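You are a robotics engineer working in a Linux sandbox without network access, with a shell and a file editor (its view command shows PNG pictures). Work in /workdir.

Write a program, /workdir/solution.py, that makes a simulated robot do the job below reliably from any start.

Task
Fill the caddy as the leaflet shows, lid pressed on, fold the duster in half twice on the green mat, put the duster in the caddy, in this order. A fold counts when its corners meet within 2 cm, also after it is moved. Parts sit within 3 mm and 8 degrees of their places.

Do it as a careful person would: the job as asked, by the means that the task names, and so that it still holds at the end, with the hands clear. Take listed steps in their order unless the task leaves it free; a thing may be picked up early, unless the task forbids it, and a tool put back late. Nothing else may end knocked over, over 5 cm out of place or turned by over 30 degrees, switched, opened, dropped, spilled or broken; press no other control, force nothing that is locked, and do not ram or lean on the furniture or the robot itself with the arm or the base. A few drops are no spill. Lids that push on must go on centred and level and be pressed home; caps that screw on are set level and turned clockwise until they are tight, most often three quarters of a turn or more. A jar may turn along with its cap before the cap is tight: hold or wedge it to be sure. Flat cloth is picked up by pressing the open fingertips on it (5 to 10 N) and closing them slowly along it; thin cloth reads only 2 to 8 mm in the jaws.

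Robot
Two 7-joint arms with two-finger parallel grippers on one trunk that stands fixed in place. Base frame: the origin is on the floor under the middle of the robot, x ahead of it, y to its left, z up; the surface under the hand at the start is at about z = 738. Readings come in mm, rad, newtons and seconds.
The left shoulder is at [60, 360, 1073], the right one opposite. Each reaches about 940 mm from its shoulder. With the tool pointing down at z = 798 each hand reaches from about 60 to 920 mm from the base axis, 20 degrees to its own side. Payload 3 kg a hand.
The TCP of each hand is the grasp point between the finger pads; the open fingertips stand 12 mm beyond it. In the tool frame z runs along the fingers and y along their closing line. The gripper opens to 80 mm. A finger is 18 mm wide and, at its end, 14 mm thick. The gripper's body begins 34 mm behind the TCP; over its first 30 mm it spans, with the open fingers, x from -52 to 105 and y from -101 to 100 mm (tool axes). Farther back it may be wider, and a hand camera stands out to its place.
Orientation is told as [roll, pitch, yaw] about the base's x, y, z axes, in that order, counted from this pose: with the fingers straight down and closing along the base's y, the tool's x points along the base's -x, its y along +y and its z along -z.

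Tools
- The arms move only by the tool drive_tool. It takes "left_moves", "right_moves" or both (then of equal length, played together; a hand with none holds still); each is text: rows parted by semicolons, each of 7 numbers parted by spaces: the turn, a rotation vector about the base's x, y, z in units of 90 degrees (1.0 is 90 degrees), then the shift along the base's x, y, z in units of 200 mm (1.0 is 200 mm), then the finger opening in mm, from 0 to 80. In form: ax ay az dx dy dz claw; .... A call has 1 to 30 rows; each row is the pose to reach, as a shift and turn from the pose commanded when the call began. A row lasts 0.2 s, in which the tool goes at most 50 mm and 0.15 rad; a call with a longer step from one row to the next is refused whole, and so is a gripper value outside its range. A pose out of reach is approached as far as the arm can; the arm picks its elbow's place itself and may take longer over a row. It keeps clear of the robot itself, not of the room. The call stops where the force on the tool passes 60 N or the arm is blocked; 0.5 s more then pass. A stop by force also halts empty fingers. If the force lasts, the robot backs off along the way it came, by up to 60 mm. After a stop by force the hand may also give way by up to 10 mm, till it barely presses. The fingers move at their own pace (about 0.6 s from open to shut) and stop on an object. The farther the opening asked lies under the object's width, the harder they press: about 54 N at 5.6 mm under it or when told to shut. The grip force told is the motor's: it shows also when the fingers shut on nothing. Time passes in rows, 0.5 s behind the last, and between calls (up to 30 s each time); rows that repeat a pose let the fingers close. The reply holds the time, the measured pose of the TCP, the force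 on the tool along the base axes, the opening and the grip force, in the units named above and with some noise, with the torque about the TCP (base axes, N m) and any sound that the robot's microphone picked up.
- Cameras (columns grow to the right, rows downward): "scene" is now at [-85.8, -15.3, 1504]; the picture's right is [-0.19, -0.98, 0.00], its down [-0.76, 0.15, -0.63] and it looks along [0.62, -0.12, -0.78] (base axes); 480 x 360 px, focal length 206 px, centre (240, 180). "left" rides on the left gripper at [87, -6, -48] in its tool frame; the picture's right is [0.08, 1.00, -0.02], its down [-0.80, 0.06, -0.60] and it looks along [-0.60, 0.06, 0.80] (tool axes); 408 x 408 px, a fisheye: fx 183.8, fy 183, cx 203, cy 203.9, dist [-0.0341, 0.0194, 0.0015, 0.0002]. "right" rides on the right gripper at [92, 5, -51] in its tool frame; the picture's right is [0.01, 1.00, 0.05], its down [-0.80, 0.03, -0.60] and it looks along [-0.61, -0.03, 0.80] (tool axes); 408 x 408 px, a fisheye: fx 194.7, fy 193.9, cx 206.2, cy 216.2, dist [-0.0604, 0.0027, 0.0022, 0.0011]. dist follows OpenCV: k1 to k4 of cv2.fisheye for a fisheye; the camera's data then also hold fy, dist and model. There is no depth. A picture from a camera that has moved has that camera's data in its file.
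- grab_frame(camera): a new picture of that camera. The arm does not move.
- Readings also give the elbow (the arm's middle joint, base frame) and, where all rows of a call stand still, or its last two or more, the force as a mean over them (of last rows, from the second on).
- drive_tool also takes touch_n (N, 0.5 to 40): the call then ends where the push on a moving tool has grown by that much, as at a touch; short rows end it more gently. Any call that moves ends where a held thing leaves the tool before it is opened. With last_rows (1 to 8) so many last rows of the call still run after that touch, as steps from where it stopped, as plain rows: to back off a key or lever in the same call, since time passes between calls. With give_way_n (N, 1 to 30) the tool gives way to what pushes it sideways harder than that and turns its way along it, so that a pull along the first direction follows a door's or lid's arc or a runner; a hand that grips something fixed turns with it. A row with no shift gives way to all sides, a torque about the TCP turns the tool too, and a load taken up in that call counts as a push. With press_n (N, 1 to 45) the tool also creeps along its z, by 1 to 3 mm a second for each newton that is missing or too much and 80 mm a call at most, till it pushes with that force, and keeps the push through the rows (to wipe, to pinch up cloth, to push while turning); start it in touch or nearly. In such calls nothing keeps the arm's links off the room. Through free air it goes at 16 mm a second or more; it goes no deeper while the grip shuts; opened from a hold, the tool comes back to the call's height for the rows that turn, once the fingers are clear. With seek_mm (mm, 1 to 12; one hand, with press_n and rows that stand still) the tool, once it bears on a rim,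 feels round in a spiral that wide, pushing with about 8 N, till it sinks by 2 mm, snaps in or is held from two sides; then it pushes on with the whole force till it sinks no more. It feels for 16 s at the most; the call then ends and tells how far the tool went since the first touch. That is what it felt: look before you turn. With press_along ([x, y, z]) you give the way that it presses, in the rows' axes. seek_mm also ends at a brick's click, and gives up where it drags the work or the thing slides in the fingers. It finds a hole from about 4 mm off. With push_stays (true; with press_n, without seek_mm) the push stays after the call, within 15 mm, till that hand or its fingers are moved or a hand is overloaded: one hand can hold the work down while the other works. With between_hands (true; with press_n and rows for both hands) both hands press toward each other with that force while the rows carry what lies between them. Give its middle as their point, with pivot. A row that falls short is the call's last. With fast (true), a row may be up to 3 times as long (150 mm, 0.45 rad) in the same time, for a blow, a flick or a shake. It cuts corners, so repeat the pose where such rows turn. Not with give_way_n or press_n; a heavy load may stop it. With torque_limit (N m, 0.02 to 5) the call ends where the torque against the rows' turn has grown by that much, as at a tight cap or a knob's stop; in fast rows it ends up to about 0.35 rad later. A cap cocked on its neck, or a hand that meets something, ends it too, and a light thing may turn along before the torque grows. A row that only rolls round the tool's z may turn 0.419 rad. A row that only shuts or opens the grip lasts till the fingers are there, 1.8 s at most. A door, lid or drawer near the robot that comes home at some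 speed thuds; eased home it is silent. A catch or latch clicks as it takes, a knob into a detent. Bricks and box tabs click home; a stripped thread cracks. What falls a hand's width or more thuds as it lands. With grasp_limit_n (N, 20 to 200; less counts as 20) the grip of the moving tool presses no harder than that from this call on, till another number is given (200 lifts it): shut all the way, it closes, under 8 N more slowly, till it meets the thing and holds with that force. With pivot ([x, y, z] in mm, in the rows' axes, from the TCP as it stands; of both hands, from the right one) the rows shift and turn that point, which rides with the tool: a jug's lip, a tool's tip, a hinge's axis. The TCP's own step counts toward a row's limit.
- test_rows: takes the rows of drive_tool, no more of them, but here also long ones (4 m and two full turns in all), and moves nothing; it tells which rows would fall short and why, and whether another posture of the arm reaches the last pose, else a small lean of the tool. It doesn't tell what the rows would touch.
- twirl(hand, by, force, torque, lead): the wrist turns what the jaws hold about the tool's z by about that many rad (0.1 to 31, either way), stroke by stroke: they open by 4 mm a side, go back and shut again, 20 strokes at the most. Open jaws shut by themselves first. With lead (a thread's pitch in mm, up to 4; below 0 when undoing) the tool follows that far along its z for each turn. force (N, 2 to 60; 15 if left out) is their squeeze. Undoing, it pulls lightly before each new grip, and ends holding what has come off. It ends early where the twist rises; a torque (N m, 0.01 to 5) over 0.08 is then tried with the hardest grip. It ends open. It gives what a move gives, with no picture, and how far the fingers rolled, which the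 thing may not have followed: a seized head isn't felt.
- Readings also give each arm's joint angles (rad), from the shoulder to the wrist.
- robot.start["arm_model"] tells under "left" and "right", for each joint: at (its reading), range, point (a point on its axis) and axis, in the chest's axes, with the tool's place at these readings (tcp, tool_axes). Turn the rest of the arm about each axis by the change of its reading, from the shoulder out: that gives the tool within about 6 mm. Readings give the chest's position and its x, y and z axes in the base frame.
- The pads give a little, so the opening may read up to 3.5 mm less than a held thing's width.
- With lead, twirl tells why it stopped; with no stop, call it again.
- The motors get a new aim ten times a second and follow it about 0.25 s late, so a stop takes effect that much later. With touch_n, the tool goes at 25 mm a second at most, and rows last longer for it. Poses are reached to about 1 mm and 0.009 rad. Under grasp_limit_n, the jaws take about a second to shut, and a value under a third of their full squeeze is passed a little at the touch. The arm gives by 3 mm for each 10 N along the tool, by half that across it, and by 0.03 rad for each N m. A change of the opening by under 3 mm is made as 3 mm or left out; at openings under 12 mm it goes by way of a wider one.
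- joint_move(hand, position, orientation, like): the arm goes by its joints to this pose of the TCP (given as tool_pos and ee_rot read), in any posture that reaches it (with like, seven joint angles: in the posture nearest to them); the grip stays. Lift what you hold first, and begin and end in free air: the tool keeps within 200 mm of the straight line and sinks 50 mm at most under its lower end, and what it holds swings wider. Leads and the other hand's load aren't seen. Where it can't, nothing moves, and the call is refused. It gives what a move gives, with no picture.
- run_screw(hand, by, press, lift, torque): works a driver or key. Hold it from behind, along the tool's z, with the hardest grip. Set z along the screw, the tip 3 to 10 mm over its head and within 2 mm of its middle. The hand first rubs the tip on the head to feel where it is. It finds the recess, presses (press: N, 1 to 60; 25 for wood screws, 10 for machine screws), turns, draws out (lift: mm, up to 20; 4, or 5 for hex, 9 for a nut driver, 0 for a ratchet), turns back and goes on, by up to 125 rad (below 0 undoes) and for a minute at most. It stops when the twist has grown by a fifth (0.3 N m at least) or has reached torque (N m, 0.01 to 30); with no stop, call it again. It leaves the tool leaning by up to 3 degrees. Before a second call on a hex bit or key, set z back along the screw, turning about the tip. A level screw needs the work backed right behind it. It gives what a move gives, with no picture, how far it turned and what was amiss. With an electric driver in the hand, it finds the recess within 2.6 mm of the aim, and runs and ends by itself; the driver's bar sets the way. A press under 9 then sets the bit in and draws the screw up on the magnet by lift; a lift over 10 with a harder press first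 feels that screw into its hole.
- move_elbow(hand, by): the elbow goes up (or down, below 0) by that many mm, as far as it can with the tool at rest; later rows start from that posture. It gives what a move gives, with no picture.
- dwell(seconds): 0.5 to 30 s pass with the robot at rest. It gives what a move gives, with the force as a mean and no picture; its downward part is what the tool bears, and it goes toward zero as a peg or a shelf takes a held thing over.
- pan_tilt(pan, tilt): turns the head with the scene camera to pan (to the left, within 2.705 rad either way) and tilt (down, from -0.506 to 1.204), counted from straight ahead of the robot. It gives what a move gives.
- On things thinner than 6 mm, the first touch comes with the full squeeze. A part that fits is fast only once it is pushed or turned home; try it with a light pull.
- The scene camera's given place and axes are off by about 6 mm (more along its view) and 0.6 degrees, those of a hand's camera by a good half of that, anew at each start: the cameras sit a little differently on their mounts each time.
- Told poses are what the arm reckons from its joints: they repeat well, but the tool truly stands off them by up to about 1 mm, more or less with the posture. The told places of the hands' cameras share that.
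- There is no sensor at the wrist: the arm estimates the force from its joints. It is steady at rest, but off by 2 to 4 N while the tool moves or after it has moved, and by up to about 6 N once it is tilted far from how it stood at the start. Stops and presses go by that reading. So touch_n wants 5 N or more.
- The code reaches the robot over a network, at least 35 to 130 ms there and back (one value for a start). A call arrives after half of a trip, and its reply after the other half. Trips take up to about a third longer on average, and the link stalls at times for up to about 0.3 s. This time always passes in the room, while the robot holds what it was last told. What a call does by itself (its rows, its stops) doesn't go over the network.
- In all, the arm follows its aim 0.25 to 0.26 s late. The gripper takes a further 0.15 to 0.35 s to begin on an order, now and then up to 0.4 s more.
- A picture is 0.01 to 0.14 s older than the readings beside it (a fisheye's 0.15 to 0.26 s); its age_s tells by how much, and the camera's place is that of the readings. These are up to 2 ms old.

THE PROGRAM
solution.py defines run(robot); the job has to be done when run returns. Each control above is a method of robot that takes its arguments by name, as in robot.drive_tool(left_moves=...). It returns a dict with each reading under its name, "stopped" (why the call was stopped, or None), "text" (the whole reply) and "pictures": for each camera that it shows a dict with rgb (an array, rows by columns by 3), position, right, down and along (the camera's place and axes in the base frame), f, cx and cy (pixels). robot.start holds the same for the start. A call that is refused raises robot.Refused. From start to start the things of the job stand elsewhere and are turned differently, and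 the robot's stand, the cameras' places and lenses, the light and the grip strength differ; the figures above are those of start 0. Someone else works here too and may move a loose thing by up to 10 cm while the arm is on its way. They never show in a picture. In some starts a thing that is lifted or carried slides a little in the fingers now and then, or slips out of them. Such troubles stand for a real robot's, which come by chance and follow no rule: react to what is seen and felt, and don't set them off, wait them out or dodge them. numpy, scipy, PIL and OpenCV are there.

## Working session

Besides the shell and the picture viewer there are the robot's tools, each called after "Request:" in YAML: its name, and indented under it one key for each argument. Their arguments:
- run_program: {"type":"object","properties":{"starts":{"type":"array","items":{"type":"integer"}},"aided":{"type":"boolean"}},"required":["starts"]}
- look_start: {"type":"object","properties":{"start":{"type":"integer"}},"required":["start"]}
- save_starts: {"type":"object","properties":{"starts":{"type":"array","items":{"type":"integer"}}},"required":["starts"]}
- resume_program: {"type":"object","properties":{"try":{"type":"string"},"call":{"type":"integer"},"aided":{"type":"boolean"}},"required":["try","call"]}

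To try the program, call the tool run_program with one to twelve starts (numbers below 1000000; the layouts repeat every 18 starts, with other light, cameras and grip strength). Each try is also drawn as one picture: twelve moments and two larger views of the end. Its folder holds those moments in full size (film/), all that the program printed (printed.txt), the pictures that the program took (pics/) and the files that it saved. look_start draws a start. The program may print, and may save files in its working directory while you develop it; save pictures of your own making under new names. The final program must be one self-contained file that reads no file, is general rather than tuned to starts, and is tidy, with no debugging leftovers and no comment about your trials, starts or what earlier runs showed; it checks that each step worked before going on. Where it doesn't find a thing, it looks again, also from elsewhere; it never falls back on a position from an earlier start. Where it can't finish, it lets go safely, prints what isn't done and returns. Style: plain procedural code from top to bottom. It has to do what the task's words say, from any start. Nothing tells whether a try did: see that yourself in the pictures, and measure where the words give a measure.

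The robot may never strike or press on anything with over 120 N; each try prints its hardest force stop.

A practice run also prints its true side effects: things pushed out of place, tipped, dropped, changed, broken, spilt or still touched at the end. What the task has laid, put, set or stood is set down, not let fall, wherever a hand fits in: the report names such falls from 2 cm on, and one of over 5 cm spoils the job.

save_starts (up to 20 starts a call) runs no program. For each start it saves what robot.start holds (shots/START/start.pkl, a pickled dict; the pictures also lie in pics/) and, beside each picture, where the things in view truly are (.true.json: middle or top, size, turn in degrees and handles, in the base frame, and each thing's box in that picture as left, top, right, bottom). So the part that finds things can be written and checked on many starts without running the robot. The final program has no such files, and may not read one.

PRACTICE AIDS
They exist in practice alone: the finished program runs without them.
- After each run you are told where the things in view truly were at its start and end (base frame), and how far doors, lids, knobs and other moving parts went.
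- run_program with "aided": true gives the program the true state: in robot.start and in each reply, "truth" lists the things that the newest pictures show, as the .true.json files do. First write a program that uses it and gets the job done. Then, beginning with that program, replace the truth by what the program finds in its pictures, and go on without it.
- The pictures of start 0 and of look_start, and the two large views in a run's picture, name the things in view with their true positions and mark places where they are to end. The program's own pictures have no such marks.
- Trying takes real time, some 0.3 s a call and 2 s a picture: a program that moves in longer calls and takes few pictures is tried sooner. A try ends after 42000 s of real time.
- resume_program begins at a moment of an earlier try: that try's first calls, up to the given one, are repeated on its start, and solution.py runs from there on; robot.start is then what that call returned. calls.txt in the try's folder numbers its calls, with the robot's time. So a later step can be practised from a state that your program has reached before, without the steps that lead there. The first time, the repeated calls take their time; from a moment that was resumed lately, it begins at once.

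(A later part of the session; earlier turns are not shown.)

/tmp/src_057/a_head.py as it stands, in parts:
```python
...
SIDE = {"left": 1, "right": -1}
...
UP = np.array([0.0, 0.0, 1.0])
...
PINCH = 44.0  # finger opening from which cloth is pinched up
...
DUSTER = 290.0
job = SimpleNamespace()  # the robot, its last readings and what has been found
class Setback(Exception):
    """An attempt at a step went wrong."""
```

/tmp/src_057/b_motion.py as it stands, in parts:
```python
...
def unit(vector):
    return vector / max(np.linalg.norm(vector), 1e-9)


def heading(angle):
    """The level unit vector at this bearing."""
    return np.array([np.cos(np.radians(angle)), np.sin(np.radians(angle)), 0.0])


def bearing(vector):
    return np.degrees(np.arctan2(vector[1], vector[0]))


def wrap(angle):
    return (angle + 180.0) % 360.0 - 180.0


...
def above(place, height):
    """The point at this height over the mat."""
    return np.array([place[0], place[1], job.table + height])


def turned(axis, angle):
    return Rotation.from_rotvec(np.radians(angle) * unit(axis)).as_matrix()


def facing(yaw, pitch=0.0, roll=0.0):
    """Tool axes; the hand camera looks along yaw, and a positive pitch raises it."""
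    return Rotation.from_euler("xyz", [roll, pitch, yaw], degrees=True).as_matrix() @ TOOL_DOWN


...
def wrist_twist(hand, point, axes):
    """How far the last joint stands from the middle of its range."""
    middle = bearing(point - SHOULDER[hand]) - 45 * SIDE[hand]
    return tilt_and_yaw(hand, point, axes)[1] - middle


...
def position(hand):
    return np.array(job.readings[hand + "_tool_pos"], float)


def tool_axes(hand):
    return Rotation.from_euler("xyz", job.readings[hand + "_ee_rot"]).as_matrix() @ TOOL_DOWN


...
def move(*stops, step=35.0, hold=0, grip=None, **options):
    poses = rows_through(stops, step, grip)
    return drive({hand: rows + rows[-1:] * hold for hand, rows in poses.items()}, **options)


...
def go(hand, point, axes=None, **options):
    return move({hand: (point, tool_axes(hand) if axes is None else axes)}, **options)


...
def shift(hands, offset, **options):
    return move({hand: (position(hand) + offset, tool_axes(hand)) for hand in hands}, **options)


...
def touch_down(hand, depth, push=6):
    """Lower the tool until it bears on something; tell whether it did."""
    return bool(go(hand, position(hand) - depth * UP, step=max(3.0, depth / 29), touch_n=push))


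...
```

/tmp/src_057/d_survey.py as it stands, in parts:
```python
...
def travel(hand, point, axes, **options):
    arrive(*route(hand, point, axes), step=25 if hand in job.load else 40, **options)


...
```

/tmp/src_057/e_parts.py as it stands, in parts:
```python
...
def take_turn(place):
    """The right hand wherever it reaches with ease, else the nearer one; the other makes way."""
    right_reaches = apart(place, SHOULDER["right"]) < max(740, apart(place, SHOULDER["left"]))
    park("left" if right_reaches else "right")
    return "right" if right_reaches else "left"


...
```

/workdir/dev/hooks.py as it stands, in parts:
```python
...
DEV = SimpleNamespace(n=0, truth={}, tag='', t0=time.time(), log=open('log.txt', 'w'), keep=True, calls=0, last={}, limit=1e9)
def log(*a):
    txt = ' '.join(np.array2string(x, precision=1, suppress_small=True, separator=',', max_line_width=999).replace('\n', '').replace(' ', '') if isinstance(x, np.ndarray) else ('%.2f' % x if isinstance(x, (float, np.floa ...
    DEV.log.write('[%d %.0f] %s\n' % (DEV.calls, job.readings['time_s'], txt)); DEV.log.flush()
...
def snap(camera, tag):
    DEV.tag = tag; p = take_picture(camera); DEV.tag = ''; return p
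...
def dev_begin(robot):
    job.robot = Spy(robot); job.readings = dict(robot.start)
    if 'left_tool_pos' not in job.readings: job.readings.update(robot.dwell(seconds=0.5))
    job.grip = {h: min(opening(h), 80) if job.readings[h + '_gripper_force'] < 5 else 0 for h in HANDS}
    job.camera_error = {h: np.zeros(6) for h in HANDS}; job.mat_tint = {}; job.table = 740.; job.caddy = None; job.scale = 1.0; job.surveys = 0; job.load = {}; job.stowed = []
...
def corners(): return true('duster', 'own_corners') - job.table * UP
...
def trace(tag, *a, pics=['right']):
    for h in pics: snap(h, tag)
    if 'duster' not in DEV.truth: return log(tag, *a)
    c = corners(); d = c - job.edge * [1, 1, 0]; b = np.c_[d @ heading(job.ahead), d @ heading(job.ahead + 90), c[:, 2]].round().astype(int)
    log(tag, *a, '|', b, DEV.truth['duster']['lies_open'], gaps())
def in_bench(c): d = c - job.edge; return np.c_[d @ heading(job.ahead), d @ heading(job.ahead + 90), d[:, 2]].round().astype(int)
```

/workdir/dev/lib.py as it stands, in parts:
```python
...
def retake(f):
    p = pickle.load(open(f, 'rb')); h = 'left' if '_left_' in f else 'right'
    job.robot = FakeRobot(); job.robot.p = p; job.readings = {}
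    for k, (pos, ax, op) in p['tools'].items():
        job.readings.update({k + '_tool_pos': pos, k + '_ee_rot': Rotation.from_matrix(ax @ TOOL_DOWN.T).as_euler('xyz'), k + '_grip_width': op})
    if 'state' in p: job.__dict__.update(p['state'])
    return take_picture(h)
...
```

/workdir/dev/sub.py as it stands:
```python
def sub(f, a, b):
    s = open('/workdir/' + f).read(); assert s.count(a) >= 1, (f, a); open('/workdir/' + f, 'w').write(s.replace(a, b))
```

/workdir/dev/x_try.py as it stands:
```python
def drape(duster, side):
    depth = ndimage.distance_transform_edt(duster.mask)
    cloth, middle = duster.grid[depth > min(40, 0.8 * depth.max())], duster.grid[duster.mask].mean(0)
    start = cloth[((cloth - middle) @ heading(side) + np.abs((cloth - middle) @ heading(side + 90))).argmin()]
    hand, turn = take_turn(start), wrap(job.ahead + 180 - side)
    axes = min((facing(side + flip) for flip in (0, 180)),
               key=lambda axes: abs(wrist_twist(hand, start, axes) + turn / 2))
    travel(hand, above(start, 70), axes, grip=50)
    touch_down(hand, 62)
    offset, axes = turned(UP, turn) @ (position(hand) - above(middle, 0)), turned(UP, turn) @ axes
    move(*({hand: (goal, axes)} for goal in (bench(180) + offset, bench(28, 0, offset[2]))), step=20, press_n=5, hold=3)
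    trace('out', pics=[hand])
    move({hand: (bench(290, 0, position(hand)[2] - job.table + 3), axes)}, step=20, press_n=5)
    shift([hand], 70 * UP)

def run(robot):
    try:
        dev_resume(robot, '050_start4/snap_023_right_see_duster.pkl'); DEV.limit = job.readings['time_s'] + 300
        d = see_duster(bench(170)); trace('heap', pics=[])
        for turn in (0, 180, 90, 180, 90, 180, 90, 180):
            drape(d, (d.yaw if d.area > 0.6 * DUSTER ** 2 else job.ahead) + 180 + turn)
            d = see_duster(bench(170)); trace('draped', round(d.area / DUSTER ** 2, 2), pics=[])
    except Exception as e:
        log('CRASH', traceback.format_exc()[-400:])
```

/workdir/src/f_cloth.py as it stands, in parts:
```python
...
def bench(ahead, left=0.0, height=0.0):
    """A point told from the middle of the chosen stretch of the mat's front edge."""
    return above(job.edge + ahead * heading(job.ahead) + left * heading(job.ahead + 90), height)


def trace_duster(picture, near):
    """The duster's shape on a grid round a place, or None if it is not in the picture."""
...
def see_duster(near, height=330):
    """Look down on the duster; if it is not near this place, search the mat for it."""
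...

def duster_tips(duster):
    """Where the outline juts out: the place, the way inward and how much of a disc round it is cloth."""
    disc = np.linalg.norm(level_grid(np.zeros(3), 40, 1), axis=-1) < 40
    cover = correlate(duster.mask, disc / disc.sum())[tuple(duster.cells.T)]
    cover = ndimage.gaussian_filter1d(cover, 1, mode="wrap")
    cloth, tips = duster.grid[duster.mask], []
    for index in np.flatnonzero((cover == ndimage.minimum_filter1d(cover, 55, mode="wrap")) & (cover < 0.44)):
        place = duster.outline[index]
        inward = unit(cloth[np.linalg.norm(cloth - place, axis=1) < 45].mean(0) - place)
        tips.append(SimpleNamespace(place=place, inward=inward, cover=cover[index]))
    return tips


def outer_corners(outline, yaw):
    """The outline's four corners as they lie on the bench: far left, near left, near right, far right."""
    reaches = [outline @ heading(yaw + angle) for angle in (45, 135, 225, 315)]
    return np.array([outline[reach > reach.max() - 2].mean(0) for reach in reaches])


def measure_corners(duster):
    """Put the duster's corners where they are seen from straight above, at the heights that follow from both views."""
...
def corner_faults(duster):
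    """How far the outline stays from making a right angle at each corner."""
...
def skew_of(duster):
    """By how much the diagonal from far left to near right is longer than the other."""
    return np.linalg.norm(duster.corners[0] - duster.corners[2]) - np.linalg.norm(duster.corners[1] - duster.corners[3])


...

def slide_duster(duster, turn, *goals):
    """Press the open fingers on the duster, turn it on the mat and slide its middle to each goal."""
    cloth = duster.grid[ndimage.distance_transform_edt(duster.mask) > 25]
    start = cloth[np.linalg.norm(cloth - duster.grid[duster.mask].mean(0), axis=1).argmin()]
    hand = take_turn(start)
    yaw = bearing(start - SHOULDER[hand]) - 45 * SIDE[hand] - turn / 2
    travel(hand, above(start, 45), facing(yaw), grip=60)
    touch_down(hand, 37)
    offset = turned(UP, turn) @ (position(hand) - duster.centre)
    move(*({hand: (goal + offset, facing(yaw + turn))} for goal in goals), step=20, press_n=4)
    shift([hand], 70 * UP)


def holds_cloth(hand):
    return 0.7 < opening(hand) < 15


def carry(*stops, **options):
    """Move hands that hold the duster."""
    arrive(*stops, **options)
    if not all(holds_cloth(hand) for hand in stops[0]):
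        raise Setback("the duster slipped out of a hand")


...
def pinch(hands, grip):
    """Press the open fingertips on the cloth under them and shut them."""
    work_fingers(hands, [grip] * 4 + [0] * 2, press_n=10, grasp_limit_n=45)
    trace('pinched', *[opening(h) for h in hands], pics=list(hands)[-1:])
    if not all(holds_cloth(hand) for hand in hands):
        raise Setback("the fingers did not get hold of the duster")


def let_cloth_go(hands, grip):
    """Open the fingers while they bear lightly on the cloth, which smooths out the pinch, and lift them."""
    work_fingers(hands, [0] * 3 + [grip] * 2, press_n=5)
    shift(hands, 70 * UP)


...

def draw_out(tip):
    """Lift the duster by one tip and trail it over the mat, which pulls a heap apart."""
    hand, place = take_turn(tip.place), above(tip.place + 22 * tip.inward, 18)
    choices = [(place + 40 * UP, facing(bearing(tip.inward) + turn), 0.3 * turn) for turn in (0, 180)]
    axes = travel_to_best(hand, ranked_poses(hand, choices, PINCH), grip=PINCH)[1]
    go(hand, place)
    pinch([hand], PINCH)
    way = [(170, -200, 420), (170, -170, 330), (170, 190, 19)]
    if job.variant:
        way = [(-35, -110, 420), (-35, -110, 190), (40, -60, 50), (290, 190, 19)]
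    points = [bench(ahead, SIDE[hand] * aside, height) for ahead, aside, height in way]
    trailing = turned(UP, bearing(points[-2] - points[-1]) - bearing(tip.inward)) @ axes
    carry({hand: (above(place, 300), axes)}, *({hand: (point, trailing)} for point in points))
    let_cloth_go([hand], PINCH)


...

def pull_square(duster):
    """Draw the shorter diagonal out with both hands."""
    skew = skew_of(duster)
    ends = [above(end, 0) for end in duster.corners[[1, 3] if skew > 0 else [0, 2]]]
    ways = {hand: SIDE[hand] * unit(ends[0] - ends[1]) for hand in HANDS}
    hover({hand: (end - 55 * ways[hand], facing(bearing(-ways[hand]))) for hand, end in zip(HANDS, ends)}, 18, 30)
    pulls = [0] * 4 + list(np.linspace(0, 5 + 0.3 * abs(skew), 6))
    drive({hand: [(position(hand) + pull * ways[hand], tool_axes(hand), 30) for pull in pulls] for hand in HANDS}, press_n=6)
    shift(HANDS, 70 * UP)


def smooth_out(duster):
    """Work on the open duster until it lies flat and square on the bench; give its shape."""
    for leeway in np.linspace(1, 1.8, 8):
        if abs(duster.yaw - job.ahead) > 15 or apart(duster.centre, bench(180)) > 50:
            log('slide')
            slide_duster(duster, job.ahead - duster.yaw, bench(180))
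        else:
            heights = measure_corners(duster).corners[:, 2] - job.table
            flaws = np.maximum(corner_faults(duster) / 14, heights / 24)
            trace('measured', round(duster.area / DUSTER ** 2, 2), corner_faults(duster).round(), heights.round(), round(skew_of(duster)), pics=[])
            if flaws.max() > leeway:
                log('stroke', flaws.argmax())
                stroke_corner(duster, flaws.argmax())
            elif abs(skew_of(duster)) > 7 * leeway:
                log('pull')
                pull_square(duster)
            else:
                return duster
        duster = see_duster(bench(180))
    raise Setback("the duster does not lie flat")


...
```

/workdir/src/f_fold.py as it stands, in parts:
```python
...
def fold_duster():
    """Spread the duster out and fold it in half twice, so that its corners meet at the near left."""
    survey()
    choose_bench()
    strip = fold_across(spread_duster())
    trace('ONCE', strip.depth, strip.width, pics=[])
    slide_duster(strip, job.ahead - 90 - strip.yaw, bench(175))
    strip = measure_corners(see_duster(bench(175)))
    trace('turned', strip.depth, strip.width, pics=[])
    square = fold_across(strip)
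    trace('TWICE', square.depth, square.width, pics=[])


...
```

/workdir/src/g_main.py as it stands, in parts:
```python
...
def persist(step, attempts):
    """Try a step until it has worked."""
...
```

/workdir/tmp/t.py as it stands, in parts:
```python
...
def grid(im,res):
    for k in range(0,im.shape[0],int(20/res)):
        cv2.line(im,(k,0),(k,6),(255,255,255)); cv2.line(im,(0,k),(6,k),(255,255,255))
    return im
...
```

```bash
cd /workdir && cut -c1-190 runs/061_start4/log.txt | head -60; python dev/vis.py raw /tmp/a.png 6 150 1.35 runs/061_start4/snap_*.pkl
```

```text
[4 267] heap | [[171,8,1],[236,-30,14],[73,-67,1],[45,-3,1]] 0.25 [77,70,168,126,124,193]
[9 284] out | [[75,85,1],[125,24,18],[-45,-11,-28],[-55,65,-33]] 0.25 [81,78,180,136,156,192]
[19 300] draped 0.31 | [[332,81,1],[386,22,16],[213,-1,1],[181,68,1]] 0.27 [82,76,176,152,144,212]
[25 322] out | [[-40,-49,-139],[-18,102,-164],[37,9,1],[74,-59,2]] 0.20 [155,77,197,181,170,249]
[31 330] draped 0.58 | [[119,-108,1],[53,98,2],[297,8,1],[336,-54,1]] 0.52 [217,74,260,224,213,321]
[36 346] out | [[8,134,-150],[60,137,1],[-10,-125,-14],[-10,-130,-187]] 0.26 [160,173,272,268,294,334]
[42 354] draped 0.88 | [[86,142,1],[311,135,1],[242,-127,1],[72,-139,2]] 0.79 [225,170,271,282,310,365]
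[48 376] out | [[67,-134,1],[-10,-151,-203],[21,120,-226],[48,151,5]] 0.28 [219,235,274,286,344,372]
[54 384] draped 1.05 | [[325,-137,1],[42,-145,2],[30,139,2],[316,149,2]] 0.95 [282,287,283,286,404,402]
[59 401] out | [[25,-120,-226],[-5,106,-239],[46,149,3],[57,-142,2]] 0.25 [228,291,251,231,354,351]
[65 409] draped 1.06 | [[31,-147,1],[27,131,2],[313,145,3],[320,-141,2]] 0.96 [278,287,286,290,407,400]
[71 427] out | [[59,144,1],[42,-140,11],[2,-113,-238],[-1,145,-231]] 0.24 [285,258,254,240,356,376]
[77 440] draped 1.07 | [[314,142,1],[306,-140,3],[18,-138,2],[23,146,2]] 0.96 [282,284,288,291,408,402]
[82 457] out | [[57,-147,1],[-6,-135,-219],[29,120,-220],[61,145,5]] 0.31 [229,229,257,292,348,365]
[88 464] draped 1.07 | [[318,-147,1],[32,-141,1],[30,146,2],[318,144,2]] 0.98 [286,289,287,292,411,404]
[94 487] out | [[-6,127,-220],[46,147,2],[67,-142,2],[-20,-143,-220]] 0.29 [229,239,290,270,357,371]
[100 495] draped 1.07 | [[31,142,1],[315,142,3],[325,-143,2],[35,-147,2]] 0.97 [284,290,286,289,410,403]
```

View /tmp/a.png

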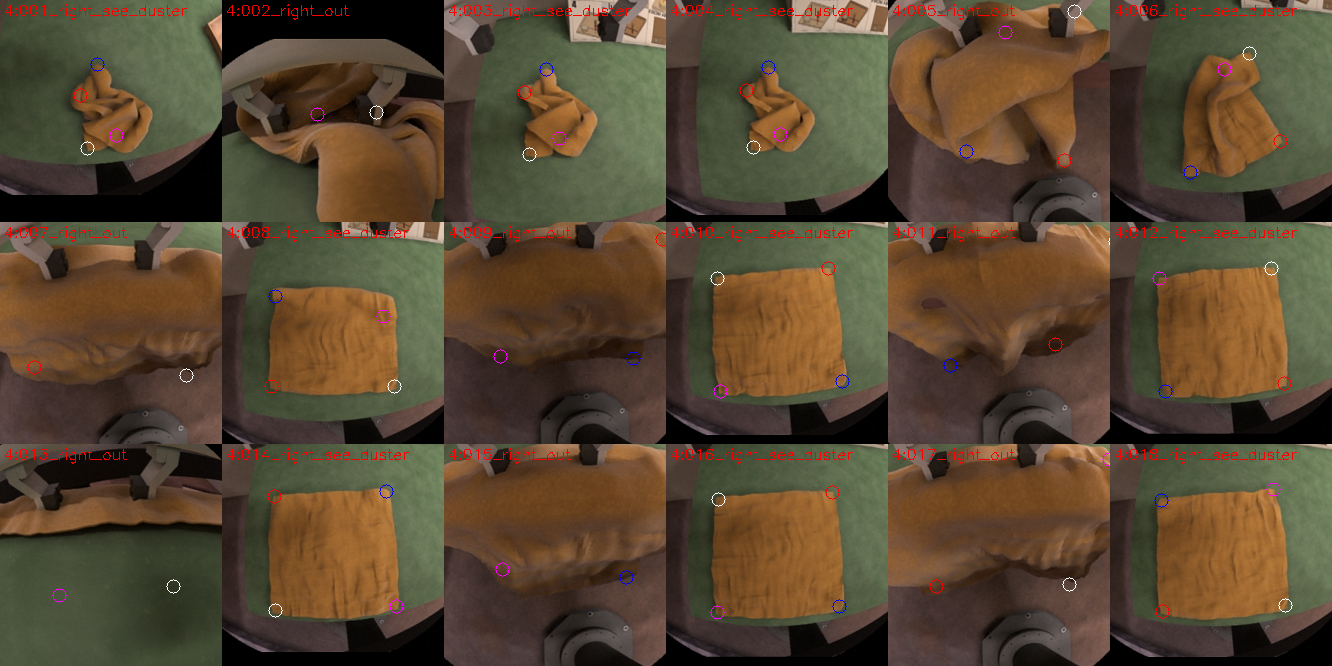

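```bash
cd /workdir && cp src/f_cloth.py dev/old_cloth_060.py && cat > /tmp/e.py <<'E'
exec(open('/workdir/dev/sub.py').read())
s=open('/workdir/src/f_cloth.py').read()
def cut(a,b,new=''):
    global s
    i=s.index(a); j=s.index(b,i) if b else len(s); s=s[:i]+new+s[j:]
cut('def duster_tips(','def outer_corners(')
cut('def slide_duster(','def holds_cloth(','''def slide_duster(duster, start, yaw, turn, *goals):
    """Press the open fingers on the duster at start, turn it on the bench, and slide the fingers on to each goal."""
    hand = take_turn(start)
    axes = min((facing(yaw + flip) for flip in (0, 180)), key=lambda axes: abs(wrist_twist(hand, bench(180), axes) + turn / 2))
    travel(hand, above(start, 70), axes, grip=50)
    touch_down(hand, 62)
    height = position(hand)[2] - job.table
    places = [bench(180) + turned(UP, turn) @ (start - duster.centre), *goals]
    move(*({hand: (above(place, height), turned(UP, turn) @ axes)} for place in places), step=20, press_n=5)
    shift([hand], 70 * UP)


def line_up(duster, turn=0):
    """Slide the duster to the middle of the bench, its sides along the edge; give its shape."""
    slide_duster(duster, duster.centre, duster.yaw, job.ahead + turn - duster.yaw)
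    return see_duster(bench(180))


''')
cut('def draw_out(','def pull_square(','''def drape(duster, side):
    """Slide the side that faces this way far over the table's edge, where it falls open, and back; give the new shape."""
    depth = ndimage.distance_transform_edt(duster.mask)
    cloth = duster.grid[depth > min(40, 0.8 * depth.max())]
    offsets = cloth - duster.grid[duster.mask].mean(0)
    start = cloth[(offsets @ heading(side) + np.abs(offsets @ heading(side + 90))).argmin()]
    slide_duster(duster, start, side, wrap(job.ahead + 180 - side), *[bench(28)] * 5, bench(285))
    return see_duster(bench(190))


def draw_out(duster):
    """Lift the duster by a corner of its outline and trail it over the bench, which undoes its folds; give the new shape."""
    corner = duster.corners[3]
    inward = unit(above(duster.centre, 0) - above(corner, 0))
    hand = take_turn(corner)
    travel(hand, above(corner + 25 * inward, 50), facing(bearing(inward)), grip=PINCH)
    go(hand, above(position(hand), 20))
    pinch([hand], PINCH)
    way = ((170, -170, 420), (170, -170, 300), (170, 190, 19))
    carry({hand: (above(position(hand), 300), tool_axes(hand))},
          *({hand: (bench(ahead, SIDE[hand] * aside, height), facing(job.ahead - 90 * SIDE[hand]))} for ahead, aside, height in way))
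    let_cloth_go([hand], PINCH)
    return see_duster(bench(180))


''')
cut('def smooth_out(',None,'''def lies_open(duster):
    """Whether the outline is a square of the duster's size with four sharp corners."""
    return (duster.area > max(0.91 * duster.depth * duster.width, 0.93 * DUSTER ** 2)
            and abs(duster.depth - duster.width) < 15 and corner_faults(duster).max() < 14)


def spread_duster():
    """Lay the duster out flat and square on the bench; give its shape."""
    duster, areas, open_since = see_duster(bench(170)), [], 0
    for count in range(24):
        areas.append(duster.area)
        if len(areas) > 4 and duster.area < min(0.75 * DUSTER ** 2, 1.1 * areas[-5]):
            duster, areas = draw_out(duster), []
            trace('drawn out', round(duster.area / DUSTER ** 2, 2), pics=[])
        duster = drape(duster, (duster.yaw if duster.area > 0.6 * DUSTER ** 2 else job.ahead) + 90 * (count % 2))
        trace('draped', round(duster.area / DUSTER ** 2, 2), np.array([duster.depth, duster.width, corner_faults(duster).max()]).round(), pics=[])
        open_since = open_since + 1 if lies_open(duster) else 0
        if open_since == 3:
            break
    else:
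        raise Setback("the duster did not fall open")
    for limit in (7, 8, 10, np.inf):
        skew = skew_of(measure_corners(duster))
        trace('measured', in_bench(duster.corners), round(skew), pics=[])
        if abs(skew) < limit:
            return duster
        pull_square(duster)
        duster = see_duster(bench(180))
''')
open('/workdir/src/f_cloth.py','w').write(s)
sub('src/f_fold.py','''    slide_duster(strip, job.ahead - 90 - strip.yaw, bench(175))
    strip = measure_corners(see_duster(bench(175)))
''','''    strip = measure_corners(line_up(strip, -90))
''')
E
python /tmp/e.py && cat > dev/x_full.py <<'E'
def run(robot):
    try:
        dev_begin(robot); DEV.keep = False
        persist(find_caddy, 3)
        for step in (seat_tin, close_tin, stand_brush): persist(step, 7)
        DEV.keep = True; snap('right', 'filled'); log('FILLED', job.scale)
        DEV.limit = job.readings['time_s'] + 1100
        for cycle in range(2):
            persist(fold_duster, 3)
            d = see_duster(bench(120), 230); out = heading(d.yaw + 135)
            travel('right', above(d.corners[1] + 20 * out, 40), facing(bearing(-out)), hold=1); snap('right', 'oblique')
            if cycle == 0: d = draw_out(d); trace('REOPENED', round(d.area / DUSTER ** 2, 2), pics=[])
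        persist(stow_duster, 1)
    except Exception as e:
        log('CRASH', traceback.format_exc()[-400:])
    snap('right', 'end')
E
dev/build.sh dev/x_full.py; python - <<'E'
exec(open('/workdir/dev/lib.py').read())
for f in sorted(glob.glob('/workdir/runs/061_start4/snap*see_duster.pkl'))[3:]:
    p=retake(f); d=trace_duster(p,bench(180,0,3)); print(round(d.area/290**2,2), round(d.area/d.depth/d.width,3), round(d.depth), round(d.width), corner_faults(d).round(), lies_open(d))
E
```

```text
0.58 0.718 298 227 [30.  4. 28. 15.] False
0.88 0.923 257 310 [ 5.  7.  6. 19.] False
1.05 0.954 304 306 [7. 7. 8. 8.] True
1.06 0.943 313 302 [8. 9. 7. 8.] True
1.07 0.965 309 301 [9. 8. 6. 8.] True
1.07 0.959 306 308 [ 7.  6.  8. 10.] True
1.07 0.958 306 307 [8. 8. 7. 7.] True
```

Request:
run_program:
  starts: [19,20,21,23,24,25,26,27,28,29,30,31]
  aided: true

```text
start 19: the program ran to its end; ended at 1405 s after 705 calls; force stops 0; side effects: duster is still touched; picture: runs/062_start19/film.png
truly, at the start (base frame, mm): wax tin middle [677.0, 107.0, 757.0], turned 119.0 degrees; wax brush middle [596.0, 255.0, 746.0], turned 179.0 degrees; tin lid middle [503.0, 366.0, 743.0], turned -170.0 degrees; duster middle [439.0, 126.0, 755.0], its own corners [[479.0, 187.0, 738.0], [534.0, 129.0, 741.0], [382.0, 115.0, 738.0], [344.0, 155.0, 738.0]], 24% lying open; green mat top [699.0, -45.0, 737.0], turned -82.0 degrees; caddy top [637.0, -374.0, 743.0], turned -86.0 degrees; caddy middle [603.0, -376.0, 752.0], turned -86.0 degrees
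truly, at the end (base frame, mm): wax tin middle [496.0, -340.0, 768.0], turned 122.0 degrees; wax brush middle [503.0, -437.0, 799.0], turned 46.0 degrees; tin lid middle [496.0, -340.0, 786.0], turned -168.0 degrees; duster middle [502.0, -14.0, 740.0], its own corners [[337.0, 93.0, 738.0], [603.0, 137.0, 739.0], [652.0, -133.0, 738.0], [368.0, -147.0, 740.0]], 85% lying open; green mat top [699.0, -45.0, 737.0], turned -82.0 degrees; caddy top [639.0, -374.0, 743.0], turned -86.0 degrees; waxing caddy leaflet middle [896.0, 37.0, 864.0], turned -72.0 degrees; caddy middle [604.0, -376.0, 752.0], turned -86.0 degrees

start 20: the program ran to its end; ended at 1369 s after 645 calls; force stops 0; side effects: duster is still touched; picture: runs/062_start20/film.png
truly, at the start (base frame, mm): wax tin middle [842.0, 411.0, 758.0], turned -158.0 degrees; wax brush middle [590.0, 329.0, 747.0], turned -174.0 degrees; tin lid middle [625.0, 63.0, 744.0], turned 73.0 degrees; duster middle [459.0, 223.0, 757.0], its own corners [[517.0, 317.0, 741.0], [543.0, 257.0, 745.0], [449.0, 238.0, 789.0], [349.0, 249.0, 739.0]], 22% lying open; green mat top [725.0, 42.0, 738.0], turned -75.0 degrees; caddy top [698.0, -294.0, 744.0], turned -78.0 degrees
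truly, at the end (base frame, mm): wax tin middle [557.0, -283.0, 769.0], turned -142.0 degrees; wax brush middle [578.0, -377.0, 800.0], turned 47.0 degrees; tin lid middle [557.0, -283.0, 787.0], turned 71.0 degrees; duster middle [394.0, 10.0, 691.0], its own corners [[306.0, 123.0, 587.0], [472.0, 150.0, 739.0], [507.0, -117.0, 741.0], [385.0, -92.0, 556.0]], 44% lying open; green mat top [725.0, 42.0, 738.0], turned -75.0 degrees; caddy top [702.0, -294.0, 744.0], turned -77.0 degrees; caddy middle [668.0, -302.0, 753.0], turned -77.0 degrees

start 21: the program ran to its end; ended at 1366 s after 626 calls; force stops 0; side effects: duster is still touched; picture: runs/062_start21/film.png
truly, at the start (base frame, mm): wax tin middle [849.0, 59.0, 763.0], turned 62.0 degrees; wax brush middle [763.0, 132.0, 752.0], turned 160.0 degrees; tin lid middle [697.0, -115.0, 748.0], turned 44.0 degrees; duster middle [610.0, 118.0, 758.0], its own corners [[712.0, 151.0, 743.0], [697.0, 80.0, 765.0], [496.0, 85.0, 743.0], [575.0, 209.0, 743.0]], 26% lying open; green mat top [758.0, -185.0, 742.0], turned -101.0 degrees; caddy top [640.0, -460.0, 748.0], turned -103.0 degrees; caddy middle [603.0, -451.0, 758.0], turned -103.0 degrees
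truly, at the end (base frame, mm): wax tin middle [502.0, -378.0, 776.0], turned 68.0 degrees; wax brush middle [476.0, -482.0, 810.0], turned 13.0 degrees; tin lid middle [502.0, -378.0, 796.0], turned 45.0 degrees; duster middle [732.0, 31.0, 750.0], its own corners [[879.0, 33.0, 747.0], [627.0, -72.0, 743.0], [717.0, 198.0, 743.0], [770.0, 50.0, 770.0]], 47% lying open; green mat top [758.0, -185.0, 742.0], turned -101.0 degrees; caddy top [641.0, -460.0, 748.0], turned -103.0 degrees; waxing caddy leaflet middle [939.0, -279.0, 884.0], turned -98.0 degrees

start 23: the program ran to its end; ended at 960 s after 539 calls; force stops 0; side effects: none; picture: runs/062_start23/film.png
truly, at the start (base frame, mm): wax tin middle [673.0, 106.0, 755.0], turned 174.0 degrees; wax brush middle [559.0, 245.0, 743.0], turned -154.0 degrees; tin lid middle [783.0, 326.0, 740.0], turned 39.0 degrees; duster middle [474.0, 114.0, 750.0], its own corners [[538.0, 211.0, 735.0], [567.0, 152.0, 756.0], [413.0, 39.0, 735.0], [387.0, 166.0, 735.0]], 26% lying open; green mat top [782.0, 21.0, 734.0], turned -56.0 degrees; caddy top [898.0, -287.0, 740.0], turned -54.0 degrees
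truly, at the end (base frame, mm): wax tin middle [767.0, -325.0, 767.0], turned -161.0 degrees; wax brush middle [835.0, -403.0, 800.0], turned 65.0 degrees; tin lid middle [767.0, -325.0, 786.0], turned 165.0 degrees; duster middle [557.0, 15.0, 742.0], its own corners [[506.0, 86.0, 743.0], [520.0, 80.0, 742.0], [511.0, 116.0, 735.0], [496.0, 106.0, 737.0]], 26% lying open; green mat top [782.0, 21.0, 734.0], turned -56.0 degrees; caddy top [911.0, -262.0, 740.0], turned -49.0 degrees

start 24: the program ran to its end; ended at 634 s after 363 calls; force stops 0; side effects: duster is still touched; picture: runs/062_start24/film.png
truly, at the start (base frame, mm): wax tin middle [706.0, 62.0, 757.0], turned -147.0 degrees; wax brush middle [740.0, 178.0, 746.0], turned 3.0 degrees; tin lid middle [887.0, 116.0, 742.0], turned -8.0 degrees; duster middle [587.0, 98.0, 753.0], its own corners [[691.0, 126.0, 737.0], [692.0, 27.0, 737.0], [520.0, 129.0, 760.0], [506.0, 218.0, 739.0]], 31% lying open; green mat top [771.0, -138.0, 736.0], turned -96.0 degrees; caddy top [646.0, -425.0, 743.0], turned -79.0 degrees; caddy middle [611.0, -432.0, 752.0], turned -79.0 degrees; waxing caddy leaflet middle [921.0, -266.0, 868.0], turned -94.0 degrees
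truly, at the end (base frame, mm): wax tin middle [497.0, -408.0, 769.0], turned -151.0 degrees; wax brush middle [516.0, -506.0, 801.0], turned -16.0 degrees; tin lid middle [497.0, -408.0, 787.0], turned 28.0 degrees; duster middle [607.0, 194.0, 1050.0], its own corners [[565.0, 120.0, 1056.0], [575.0, 143.0, 1078.0], [541.0, 224.0, 978.0], [579.0, 182.0, 937.0]], 11% lying open; green mat top [771.0, -138.0, 736.0], turned -96.0 degrees

start 25: the program ran to its end; ended at 237 s after 205 calls; force stops 0; side effects: none; picture: runs/062_start25/film.png
truly, at the start (base frame, mm): wax tin middle [528.0, 79.0, 754.0], turned 141.0 degrees; wax brush middle [574.0, 293.0, 744.0], turned 172.0 degrees; tin lid middle [811.0, 321.0, 740.0], turned 24.0 degrees; duster middle [414.0, 208.0, 752.0], its own corners [[457.0, 262.0, 736.0], [508.0, 205.0, 748.0], [330.0, 180.0, 736.0], [374.0, 290.0, 736.0]], 22% lying open; green mat top [635.0, -18.0, 735.0], turned -89.0 degrees; caddy top [571.0, -303.0, 741.0], turned -83.0 degrees; caddy middle [536.0, -307.0, 749.0], turned -83.0 degrees; waxing caddy leaflet middle [806.0, -32.0, 860.0], turned -94.0 degrees
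truly, at the end (base frame, mm): wax tin middle [506.0, -261.0, 767.0], turned -173.0 degrees; wax brush middle [574.0, 293.0, 744.0], turned 172.0 degrees; tin lid middle [811.0, 321.0, 740.0], turned 24.0 degrees; duster middle [414.0, 208.0, 752.0], its own corners [[457.0, 262.0, 736.0], [508.0, 205.0, 748.0], [330.0, 180.0, 736.0], [374.0, 290.0, 736.0]], 22% lying open; green mat top [635.0, -18.0, 735.0], turned -89.0 degrees; caddy top [571.0, -303.0, 741.0], turned -83.0 degrees; waxing caddy leaflet middle [806.0, -32.0, 860.0], turned -94.0 degrees

start 26: the program ran to its end; ended at 1443 s after 722 calls; force stops 0; side effects: none; picture: runs/062_start26/film.png
truly, at the start (base frame, mm): wax tin middle [735.0, 284.0, 755.0], turned 65.0 degrees; wax brush middle [624.0, 268.0, 745.0], turned 8.0 degrees; tin lid middle [856.0, 320.0, 741.0], turned 71.0 degrees; duster middle [484.0, 256.0, 754.0], its own corners [[562.0, 300.0, 736.0], [580.0, 221.0, 747.0], [412.0, 252.0, 737.0], [437.0, 340.0, 737.0]], 23% lying open; green mat top [684.0, -43.0, 735.0], turned -90.0 degrees; caddy top [596.0, -329.0, 741.0], turned -98.0 degrees; caddy middle [560.0, -324.0, 750.0], turned -98.0 degrees
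truly, at the end (base frame, mm): wax tin middle [456.0, -269.0, 767.0], turned 78.0 degrees; wax brush middle [450.0, -367.0, 799.0], turned 157.0 degrees; tin lid middle [456.0, -269.0, 786.0], turned 78.0 degrees; duster middle [572.0, 60.0, 739.0], its own corners [[450.0, 161.0, 747.0], [570.0, -97.0, 748.0], [568.0, -96.0, 751.0], [458.0, 166.0, 746.0]], 50% lying open; green mat top [684.0, -43.0, 735.0], turned -90.0 degrees; caddy top [597.0, -322.0, 741.0], turned -93.0 degrees; waxing caddy leaflet middle [902.0, -58.0, 858.0], turned -89.0 degrees

start 27: the program ran to its end; ended at 556 s after 318 calls; force stops 0; side effects: none; picture: runs/062_start27/film.png
truly, at the start (base frame, mm): wax tin middle [799.0, 218.0, 771.0], turned 64.0 degrees; wax brush middle [712.0, 328.0, 761.0], turned 12.0 degrees; tin lid middle [919.0, 406.0, 757.0], turned 69.0 degrees; duster middle [577.0, 325.0, 770.0], its own corners [[663.0, 383.0, 753.0], [667.0, 296.0, 763.0], [507.0, 305.0, 753.0], [541.0, 417.0, 753.0]], 24% lying open; green mat top [793.0, 21.0, 752.0], turned -86.0 degrees; caddy top [739.0, -258.0, 758.0], turned -78.0 degrees; caddy middle [706.0, -266.0, 766.0], turned -78.0 degrees; ladder rung middle [677.0, -522.0, 863.0], turned -86.0 degrees; ladder rung middle [614.0, -526.0, 863.0], turned -86.0 degrees; ladder rung middle [739.0, -518.0, 863.0], turned -86.0 degrees; waxing caddy leaflet middle [997.0, -61.0, 875.0], turned -100.0 degrees; rung stand middle [677.0, -522.0, 768.0], turned 4.0 degrees
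truly, at the end (base frame, mm): wax tin middle [604.0, -250.0, 782.0], turned 76.0 degrees; wax brush middle [624.0, -341.0, 812.0], turned 9.0 degrees; tin lid middle [604.0, -250.0, 800.0], turned 65.0 degrees; duster middle [655.0, 165.0, 757.0], its own corners [[489.0, 247.0, 753.0], [772.0, 271.0, 753.0], [755.0, 118.0, 753.0], [620.0, -14.0, 753.0]], 63% lying open; green mat top [793.0, 21.0, 752.0], turned -86.0 degrees; caddy top [746.0, -261.0, 758.0], turned -77.0 degrees; waxing caddy leaflet middle [997.0, -61.0, 875.0], turned -100.0 degrees; caddy middle [713.0, -269.0, 766.0], turned -77.0 degrees

start 28: the program ran to its end; ended at 426 s after 332 calls; force stops 0; side effects: none; picture: runs/062_start28/film.png
truly, at the start (base frame, mm): wax tin middle [824.0, 336.0, 772.0], turned -36.0 degrees; wax brush middle [622.0, 233.0, 760.0], turned 173.0 degrees; tin lid middle [799.0, 179.0, 756.0], turned -146.0 degrees; duster middle [461.0, 161.0, 769.0], its own corners [[516.0, 231.0, 751.0], [550.0, 148.0, 762.0], [403.0, 149.0, 751.0], [389.0, 234.0, 751.0]], 21% lying open; green mat top [692.0, -75.0, 751.0], turned -88.0 degrees; caddy top [613.0, -346.0, 757.0], turned -72.0 degrees; caddy middle [577.0, -357.0, 766.0], turned -72.0 degrees; waxing caddy leaflet middle [915.0, -120.0, 875.0], turned -88.0 degrees
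truly, at the end (base frame, mm): wax tin middle [454.0, -348.0, 784.0], turned -21.0 degrees; wax brush middle [622.0, 233.0, 760.0], turned 173.0 degrees; tin lid middle [799.0, 179.0, 756.0], turned -146.0 degrees; duster middle [461.0, 161.0, 769.0], its own corners [[516.0, 231.0, 751.0], [550.0, 148.0, 762.0], [403.0, 149.0, 751.0], [389.0, 234.0, 751.0]], 21% lying open; green mat top [692.0, -75.0, 751.0], turned -88.0 degrees; caddy top [613.0, -346.0, 757.0], turned -72.0 degrees; waxing caddy leaflet middle [915.0, -120.0, 875.0], turned -88.0 degrees

start 29: the program ran to its end; ended at 1159 s after 579 calls; force stops 0; side effects: none; picture: runs/062_start29/film.png
truly, at the start (base frame, mm): wax tin middle [807.0, 125.0, 764.0], turned 43.0 degrees; wax brush middle [637.0, 148.0, 753.0], turned -3.0 degrees; tin lid middle [572.0, -24.0, 750.0], turned 38.0 degrees; duster middle [484.0, 120.0, 760.0], its own corners [[601.0, 131.0, 745.0], [566.0, 69.0, 758.0], [379.0, 120.0, 745.0], [454.0, 218.0, 745.0]], 26% lying open; green mat top [633.0, -169.0, 744.0], turned -102.0 degrees; caddy top [486.0, -431.0, 750.0], turned -108.0 degrees; waxing caddy leaflet middle [795.0, -324.0, 878.0], turned -101.0 degrees; caddy middle [453.0, -420.0, 759.0], turned -108.0 degrees
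truly, at the end (base frame, mm): wax tin middle [368.0, -347.0, 775.0], turned 28.0 degrees; tin lid middle [368.0, -347.0, 793.0], turned 3.0 degrees; duster middle [542.0, 281.0, 761.0], its own corners [[520.0, 193.0, 745.0], [583.0, 334.0, 728.0], [528.0, 163.0, 745.0], [655.0, 203.0, 754.0]], 26% lying open; green mat top [633.0, -169.0, 744.0], turned -102.0 degrees; caddy top [486.0, -431.0, 750.0], turned -108.0 degrees

start 30: the program ran to its end; ended at 1446 s after 715 calls; force stops 0; side effects: none; picture: runs/062_start30/film.png
truly, at the start (base frame, mm): wax tin middle [888.0, 204.0, 760.0], turned 60.0 degrees; wax brush middle [621.0, 274.0, 750.0], turned 11.0 degrees; tin lid middle [775.0, 309.0, 746.0], turned 46.0 degrees; duster middle [476.0, 214.0, 761.0], its own corners [[521.0, 299.0, 745.0], [576.0, 223.0, 747.0], [407.0, 204.0, 741.0], [427.0, 289.0, 741.0]], 23% lying open; green mat top [694.0, -35.0, 741.0], turned -88.0 degrees; caddy top [596.0, -336.0, 746.0], turned -93.0 degrees; caddy middle [560.0, -334.0, 755.0], turned -93.0 degrees; waxing caddy leaflet middle [856.0, -145.0, 869.0], turned -95.0 degrees
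truly, at the end (base frame, mm): wax tin middle [457.0, -290.0, 772.0], turned 61.0 degrees; wax brush middle [450.0, -388.0, 803.0], turned 30.0 degrees; tin lid middle [457.0, -290.0, 790.0], turned 122.0 degrees; duster middle [506.0, 29.0, 744.0], its own corners [[698.0, -1.0, 741.0], [547.0, -115.0, 743.0], [318.0, 53.0, 727.0], [409.0, -34.0, 742.0]], 57% lying open; green mat top [694.0, -35.0, 741.0], turned -88.0 degrees; caddy top [594.0, -345.0, 746.0], turned -94.0 degrees; caddy middle [559.0, -342.0, 755.0], turned -94.0 degrees

start 31: the program ran to its end; ended at 1450 s after 680 calls; force stops 0; side effects: duster is still touched; picture: runs/062_start31/film.png
truly, at the start (base frame, mm): wax tin middle [543.0, -93.0, 765.0], turned -13.0 degrees; wax brush middle [731.0, 134.0, 754.0], turned 161.0 degrees; tin lid middle [926.0, 189.0, 751.0], turned -145.0 degrees; duster middle [568.0, 167.0, 764.0], its own corners [[636.0, 223.0, 746.0], [651.0, 135.0, 749.0], [543.0, 186.0, 793.0], [555.0, 267.0, 746.0]], 21% lying open; green mat top [733.0, -182.0, 745.0], turned -100.0 degrees; caddy top [588.0, -450.0, 751.0], turned -93.0 degrees; caddy middle [553.0, -448.0, 760.0], turned -93.0 degrees
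truly, at the end (base frame, mm): wax tin middle [453.0, -402.0, 776.0], turned -59.0 degrees; wax brush middle [449.0, -499.0, 807.0], turned 28.0 degrees; tin lid middle [453.0, -402.0, 794.0], turned -79.0 degrees; duster middle [600.0, 34.0, 752.0], its own corners [[683.0, 87.0, 749.0], [740.0, -22.0, 747.0], [463.0, -71.0, 746.0], [584.0, 191.0, 746.0]], 56% lying open; green mat top [733.0, -182.0, 745.0], turned -100.0 degrees; caddy top [591.0, -451.0, 751.0], turned -92.0 degrees
```

```bash
cd /workdir && cat > dev/summ.py <<'E'
import sys,glob,re
for d in sorted(glob.glob(f'/workdir/runs/{sys.argv[1]}_start*'), key=lambda d:int(d.split('start')[1])):
    out=[]
    for l in open(d+'/log.txt'):
        m=re.match(r'\[(\d+) (\d+)\] (\S+) ?(.*)',l)
        if not m: continue
        c,t,k,r=m.groups(); g=re.findall(r'\[([-\d,]+)\]$',r); g=sorted(map(int,g[0].split(','))) if g else None
        if k=='draped': out.append(r.split()[-2][1:] if '|' in r else r.split()[0])
        elif k=='measured': out.append('sk%s(%s)'%(r.split()[1], g and g[5]-g[4]))
        elif k=='ONCE': out.append(f'ONCE@{c}:{g and g[:2]}')
        elif k=='turned': out.append(f't{g and g[:2]}')
        elif k in('TWICE','STOWED','patted'): out.append(f'{k}@{c}:{g and g[-1]}')
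        elif k=='FILLED': out.append(f'FILLED@{c}/{t}s')
        elif k in('SETBACK','STOP'): out.append(f'<{k}@{c} {r[:60]}>')
        elif k in('CRASH','drawn','REOPENED'): out.append(k)
    print(d.split('start')[1]+':',' '.join(out).replace(', ',','))
E
python dev/summ.py 062
```

```text
19: <SETBACK@113 close_tin the fingers do not hold the part> <STOP@161 work_fingers<fit_in<set_lid stopped in row 3 (right hand): i> FILLED@223/301s .38 .55 .84 .93 .91 .92 .91 .93 .94 .94 .92 .94 .91 .92 .87 .92 .91 .92 .86 .92 .85 .89 .89 .93 <SETBACK@552 fold_duster the duster did not fall open> .93 .91 .87 .92 .84 .91 .85 .88 .80 .78 CRASH
20: <STOP@122 work_fingers<fit_in<set_lid stopped in row 3 (right hand): i> FILLED@185/265s .25 .30 .33 .40 .52 .51 .91 .95 .93 .96 .93 .94 .94 .96 .91 .90 .89 .93 .89 .93 .91 .94 .92 .93 <SETBACK@459 fold_duster the duster did not fall open> .94 .94 .92 .89 .88 .94 .93 .90 .88 .93 .87 .91 .88 .93 .86 CRASH
21: FILLED@184/265s .53 .58 .88 .92 .89 .89 .91 .92 .86 .90 .88 .92 .85 .85 <SETBACK@345 fold_duster row 1 steps farther than a row can; nothing move> .90 .92 .86 .85 .78 .91 .71 .79 .81 .79 .72 .90 .88 .87 .84 .86 .85 .91 <SETBACK@552 fold_duster row 1 steps farther than a row can; nothing move> .76 .72 .87 .92 <SETBACK@619 fold_duster row 1 steps farther than a row can; nothing move> CRASH
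23: <STOP@116 arrive<travel<travel_to_best stopped in row 8 (left hand): t> <SETBACK@116 close_tin stopped in row 8 (left hand): the held thing left > <STOP@151 work_fingers<fit_in<set_lid stopped in row 3 (right hand): i> <SETBACK@209 stand_brush the brush did not enter its hole> <SETBACK@255 stand_brush the brush did not enter its hole> FILLED@317/510s .65 .96 .93 .95 .95 .95 .95 .95 .95 .96 sk-3(4) ONCE@460:[5,6] t[4,7] TWICE@497:8 REOPENED <SETBACK@521 fold_duster it found no way there; nothing moved> <SETBACK@526 fold_duster it found no way there; nothing moved> <SETBACK@531 fold_duster it found no way there; nothing moved> CRASH
24: FILLED@197/298s .46 .78 .96 .94 .92 sk14(13) sk0(1) ONCE@312:[4,7] t[4,7] TWICE@349:192 CRASH
25: <STOP@65 arrive<travel<travel_to_best stopped in row 17 (right hand):> <SETBACK@65 seat_tin stopped in row 17 (right hand): the held thing left> <SETBACK@85 seat_tin a place is out of the right hand's reach> <SETBACK@112 seat_tin the tin was not found> <SETBACK@141 seat_tin the tin was not found> <SETBACK@157 seat_tin a place is out of the right hand's reach> <SETBACK@173 seat_tin a place is out of the right hand's reach> <SETBACK@200 seat_tin the tin was not found> CRASH
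26: <STOP@65 arrive<travel<travel_to_best stopped in row 4 (left hand): t> <SETBACK@65 seat_tin stopped in row 4 (left hand): the held thing left t> <STOP@90 arrive<travel<travel_to_best stopped in row 19 (left hand): > <SETBACK@90 seat_tin stopped in row 19 (left hand): the held thing left > FILLED@234/342s .48 .95 .97 .97 sk8(12) sk0(4) ONCE@357:[4,4] t[3,4] TWICE@400:59 REOPENED .30 .30 .30 .30 drawn .39 .37 .48 .52 .54 .50 .51 drawn .47 .50 .50 .51 .51 drawn .50 .50 .50 .50 .50 CRASH
27: <STOP@190 work_fingers<fit_in<stand_brush stopped in row 3 (right hand> FILLED@196/293s .59 .91 <SETBACK@243 fold_duster row 1 steps farther than a row can; nothing move> <SETBACK@271 fold_duster row 1 steps farther than a row can; nothing move> .77 <SETBACK@310 fold_duster row 1 steps farther than a row can; nothing move> CRASH
28: <SETBACK@68 seat_tin the tin was not found> <SETBACK@145 close_tin the lid was not found> <SETBACK@175 close_tin the lid was not found> <SETBACK@207 close_tin the lid was not found> <SETBACK@237 close_tin the lid was not found> <SETBACK@267 close_tin the lid was not found> <SETBACK@297 close_tin the lid was not found> <SETBACK@327 close_tin the lid was not found> CRASH
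29: <STOP@128 work_fingers<fit_in<set_lid stopped in row 3 (right hand): i> <SETBACK@171 stand_brush the brush does not lie handy> FILLED@225/310s .47 .72 .95 .95 .80 .83 .97 .97 .99 sk11(12) sk1(1) <SETBACK@373 fold_duster row 1 steps farther than a row can; nothing move> .52 .53 .55 .55 <SETBACK@441 fold_duster row 1 steps farther than a row can; nothing move> .38 .39 .45 .47 .55 .56 .55 .53 .54 <SETBACK@570 fold_duster row 1 steps farther than a row can; nothing move> CRASH
30: <SETBACK@76 seat_tin the fingers do not hold the part> <STOP@160 work_fingers<fit_in<set_lid stopped in row 3 (right hand): i> FILLED@223/341s .40 .52 .96 .96 .96 sk9(11) sk0(2) ONCE@358:[2,5] t[2,5] TWICE@394:56 REOPENED .29 .30 .30 .30 .30 drawn .27 .27 .28 .28 .29 drawn .38 .39 .39 .40 .56 .57 .58 .58 .58 <SETBACK@669 fold_duster the fingers did not get hold of the duster> .54 .57 CRASH
31: <STOP@65 arrive<travel<travel_to_best stopped in row 12 (right hand):> <SETBACK@65 seat_tin stopped in row 12 (right hand): the held thing left> <STOP@127 arrive<travel<travel_to_best stopped in row 26 (left hand): > <SETBACK@127 close_tin stopped in row 26 (left hand): the held thing left> <STOP@156 arrive<travel<travel_to_best stopped in row 12 (right hand):> <SETBACK@156 close_tin stopped in row 12 (right hand): the held thing lef> <STOP@192 work_fingers<fit_in<set_lid stopped in row 3 (right hand): i> FILLED@255/346s .25 .31 .27 .29 .43 .45 .44 .43 .54 .93 .92 .92 .92 .91 .90 .92 .79 .87 .90 .93 .92 .92 .93 .91 <SETBACK@516 fold_duster the duster did not fall open> .79 .82 .78 .91 .89 .90 .79 .92 .90 .91 .90 .92 .83 .91 CRASH
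```

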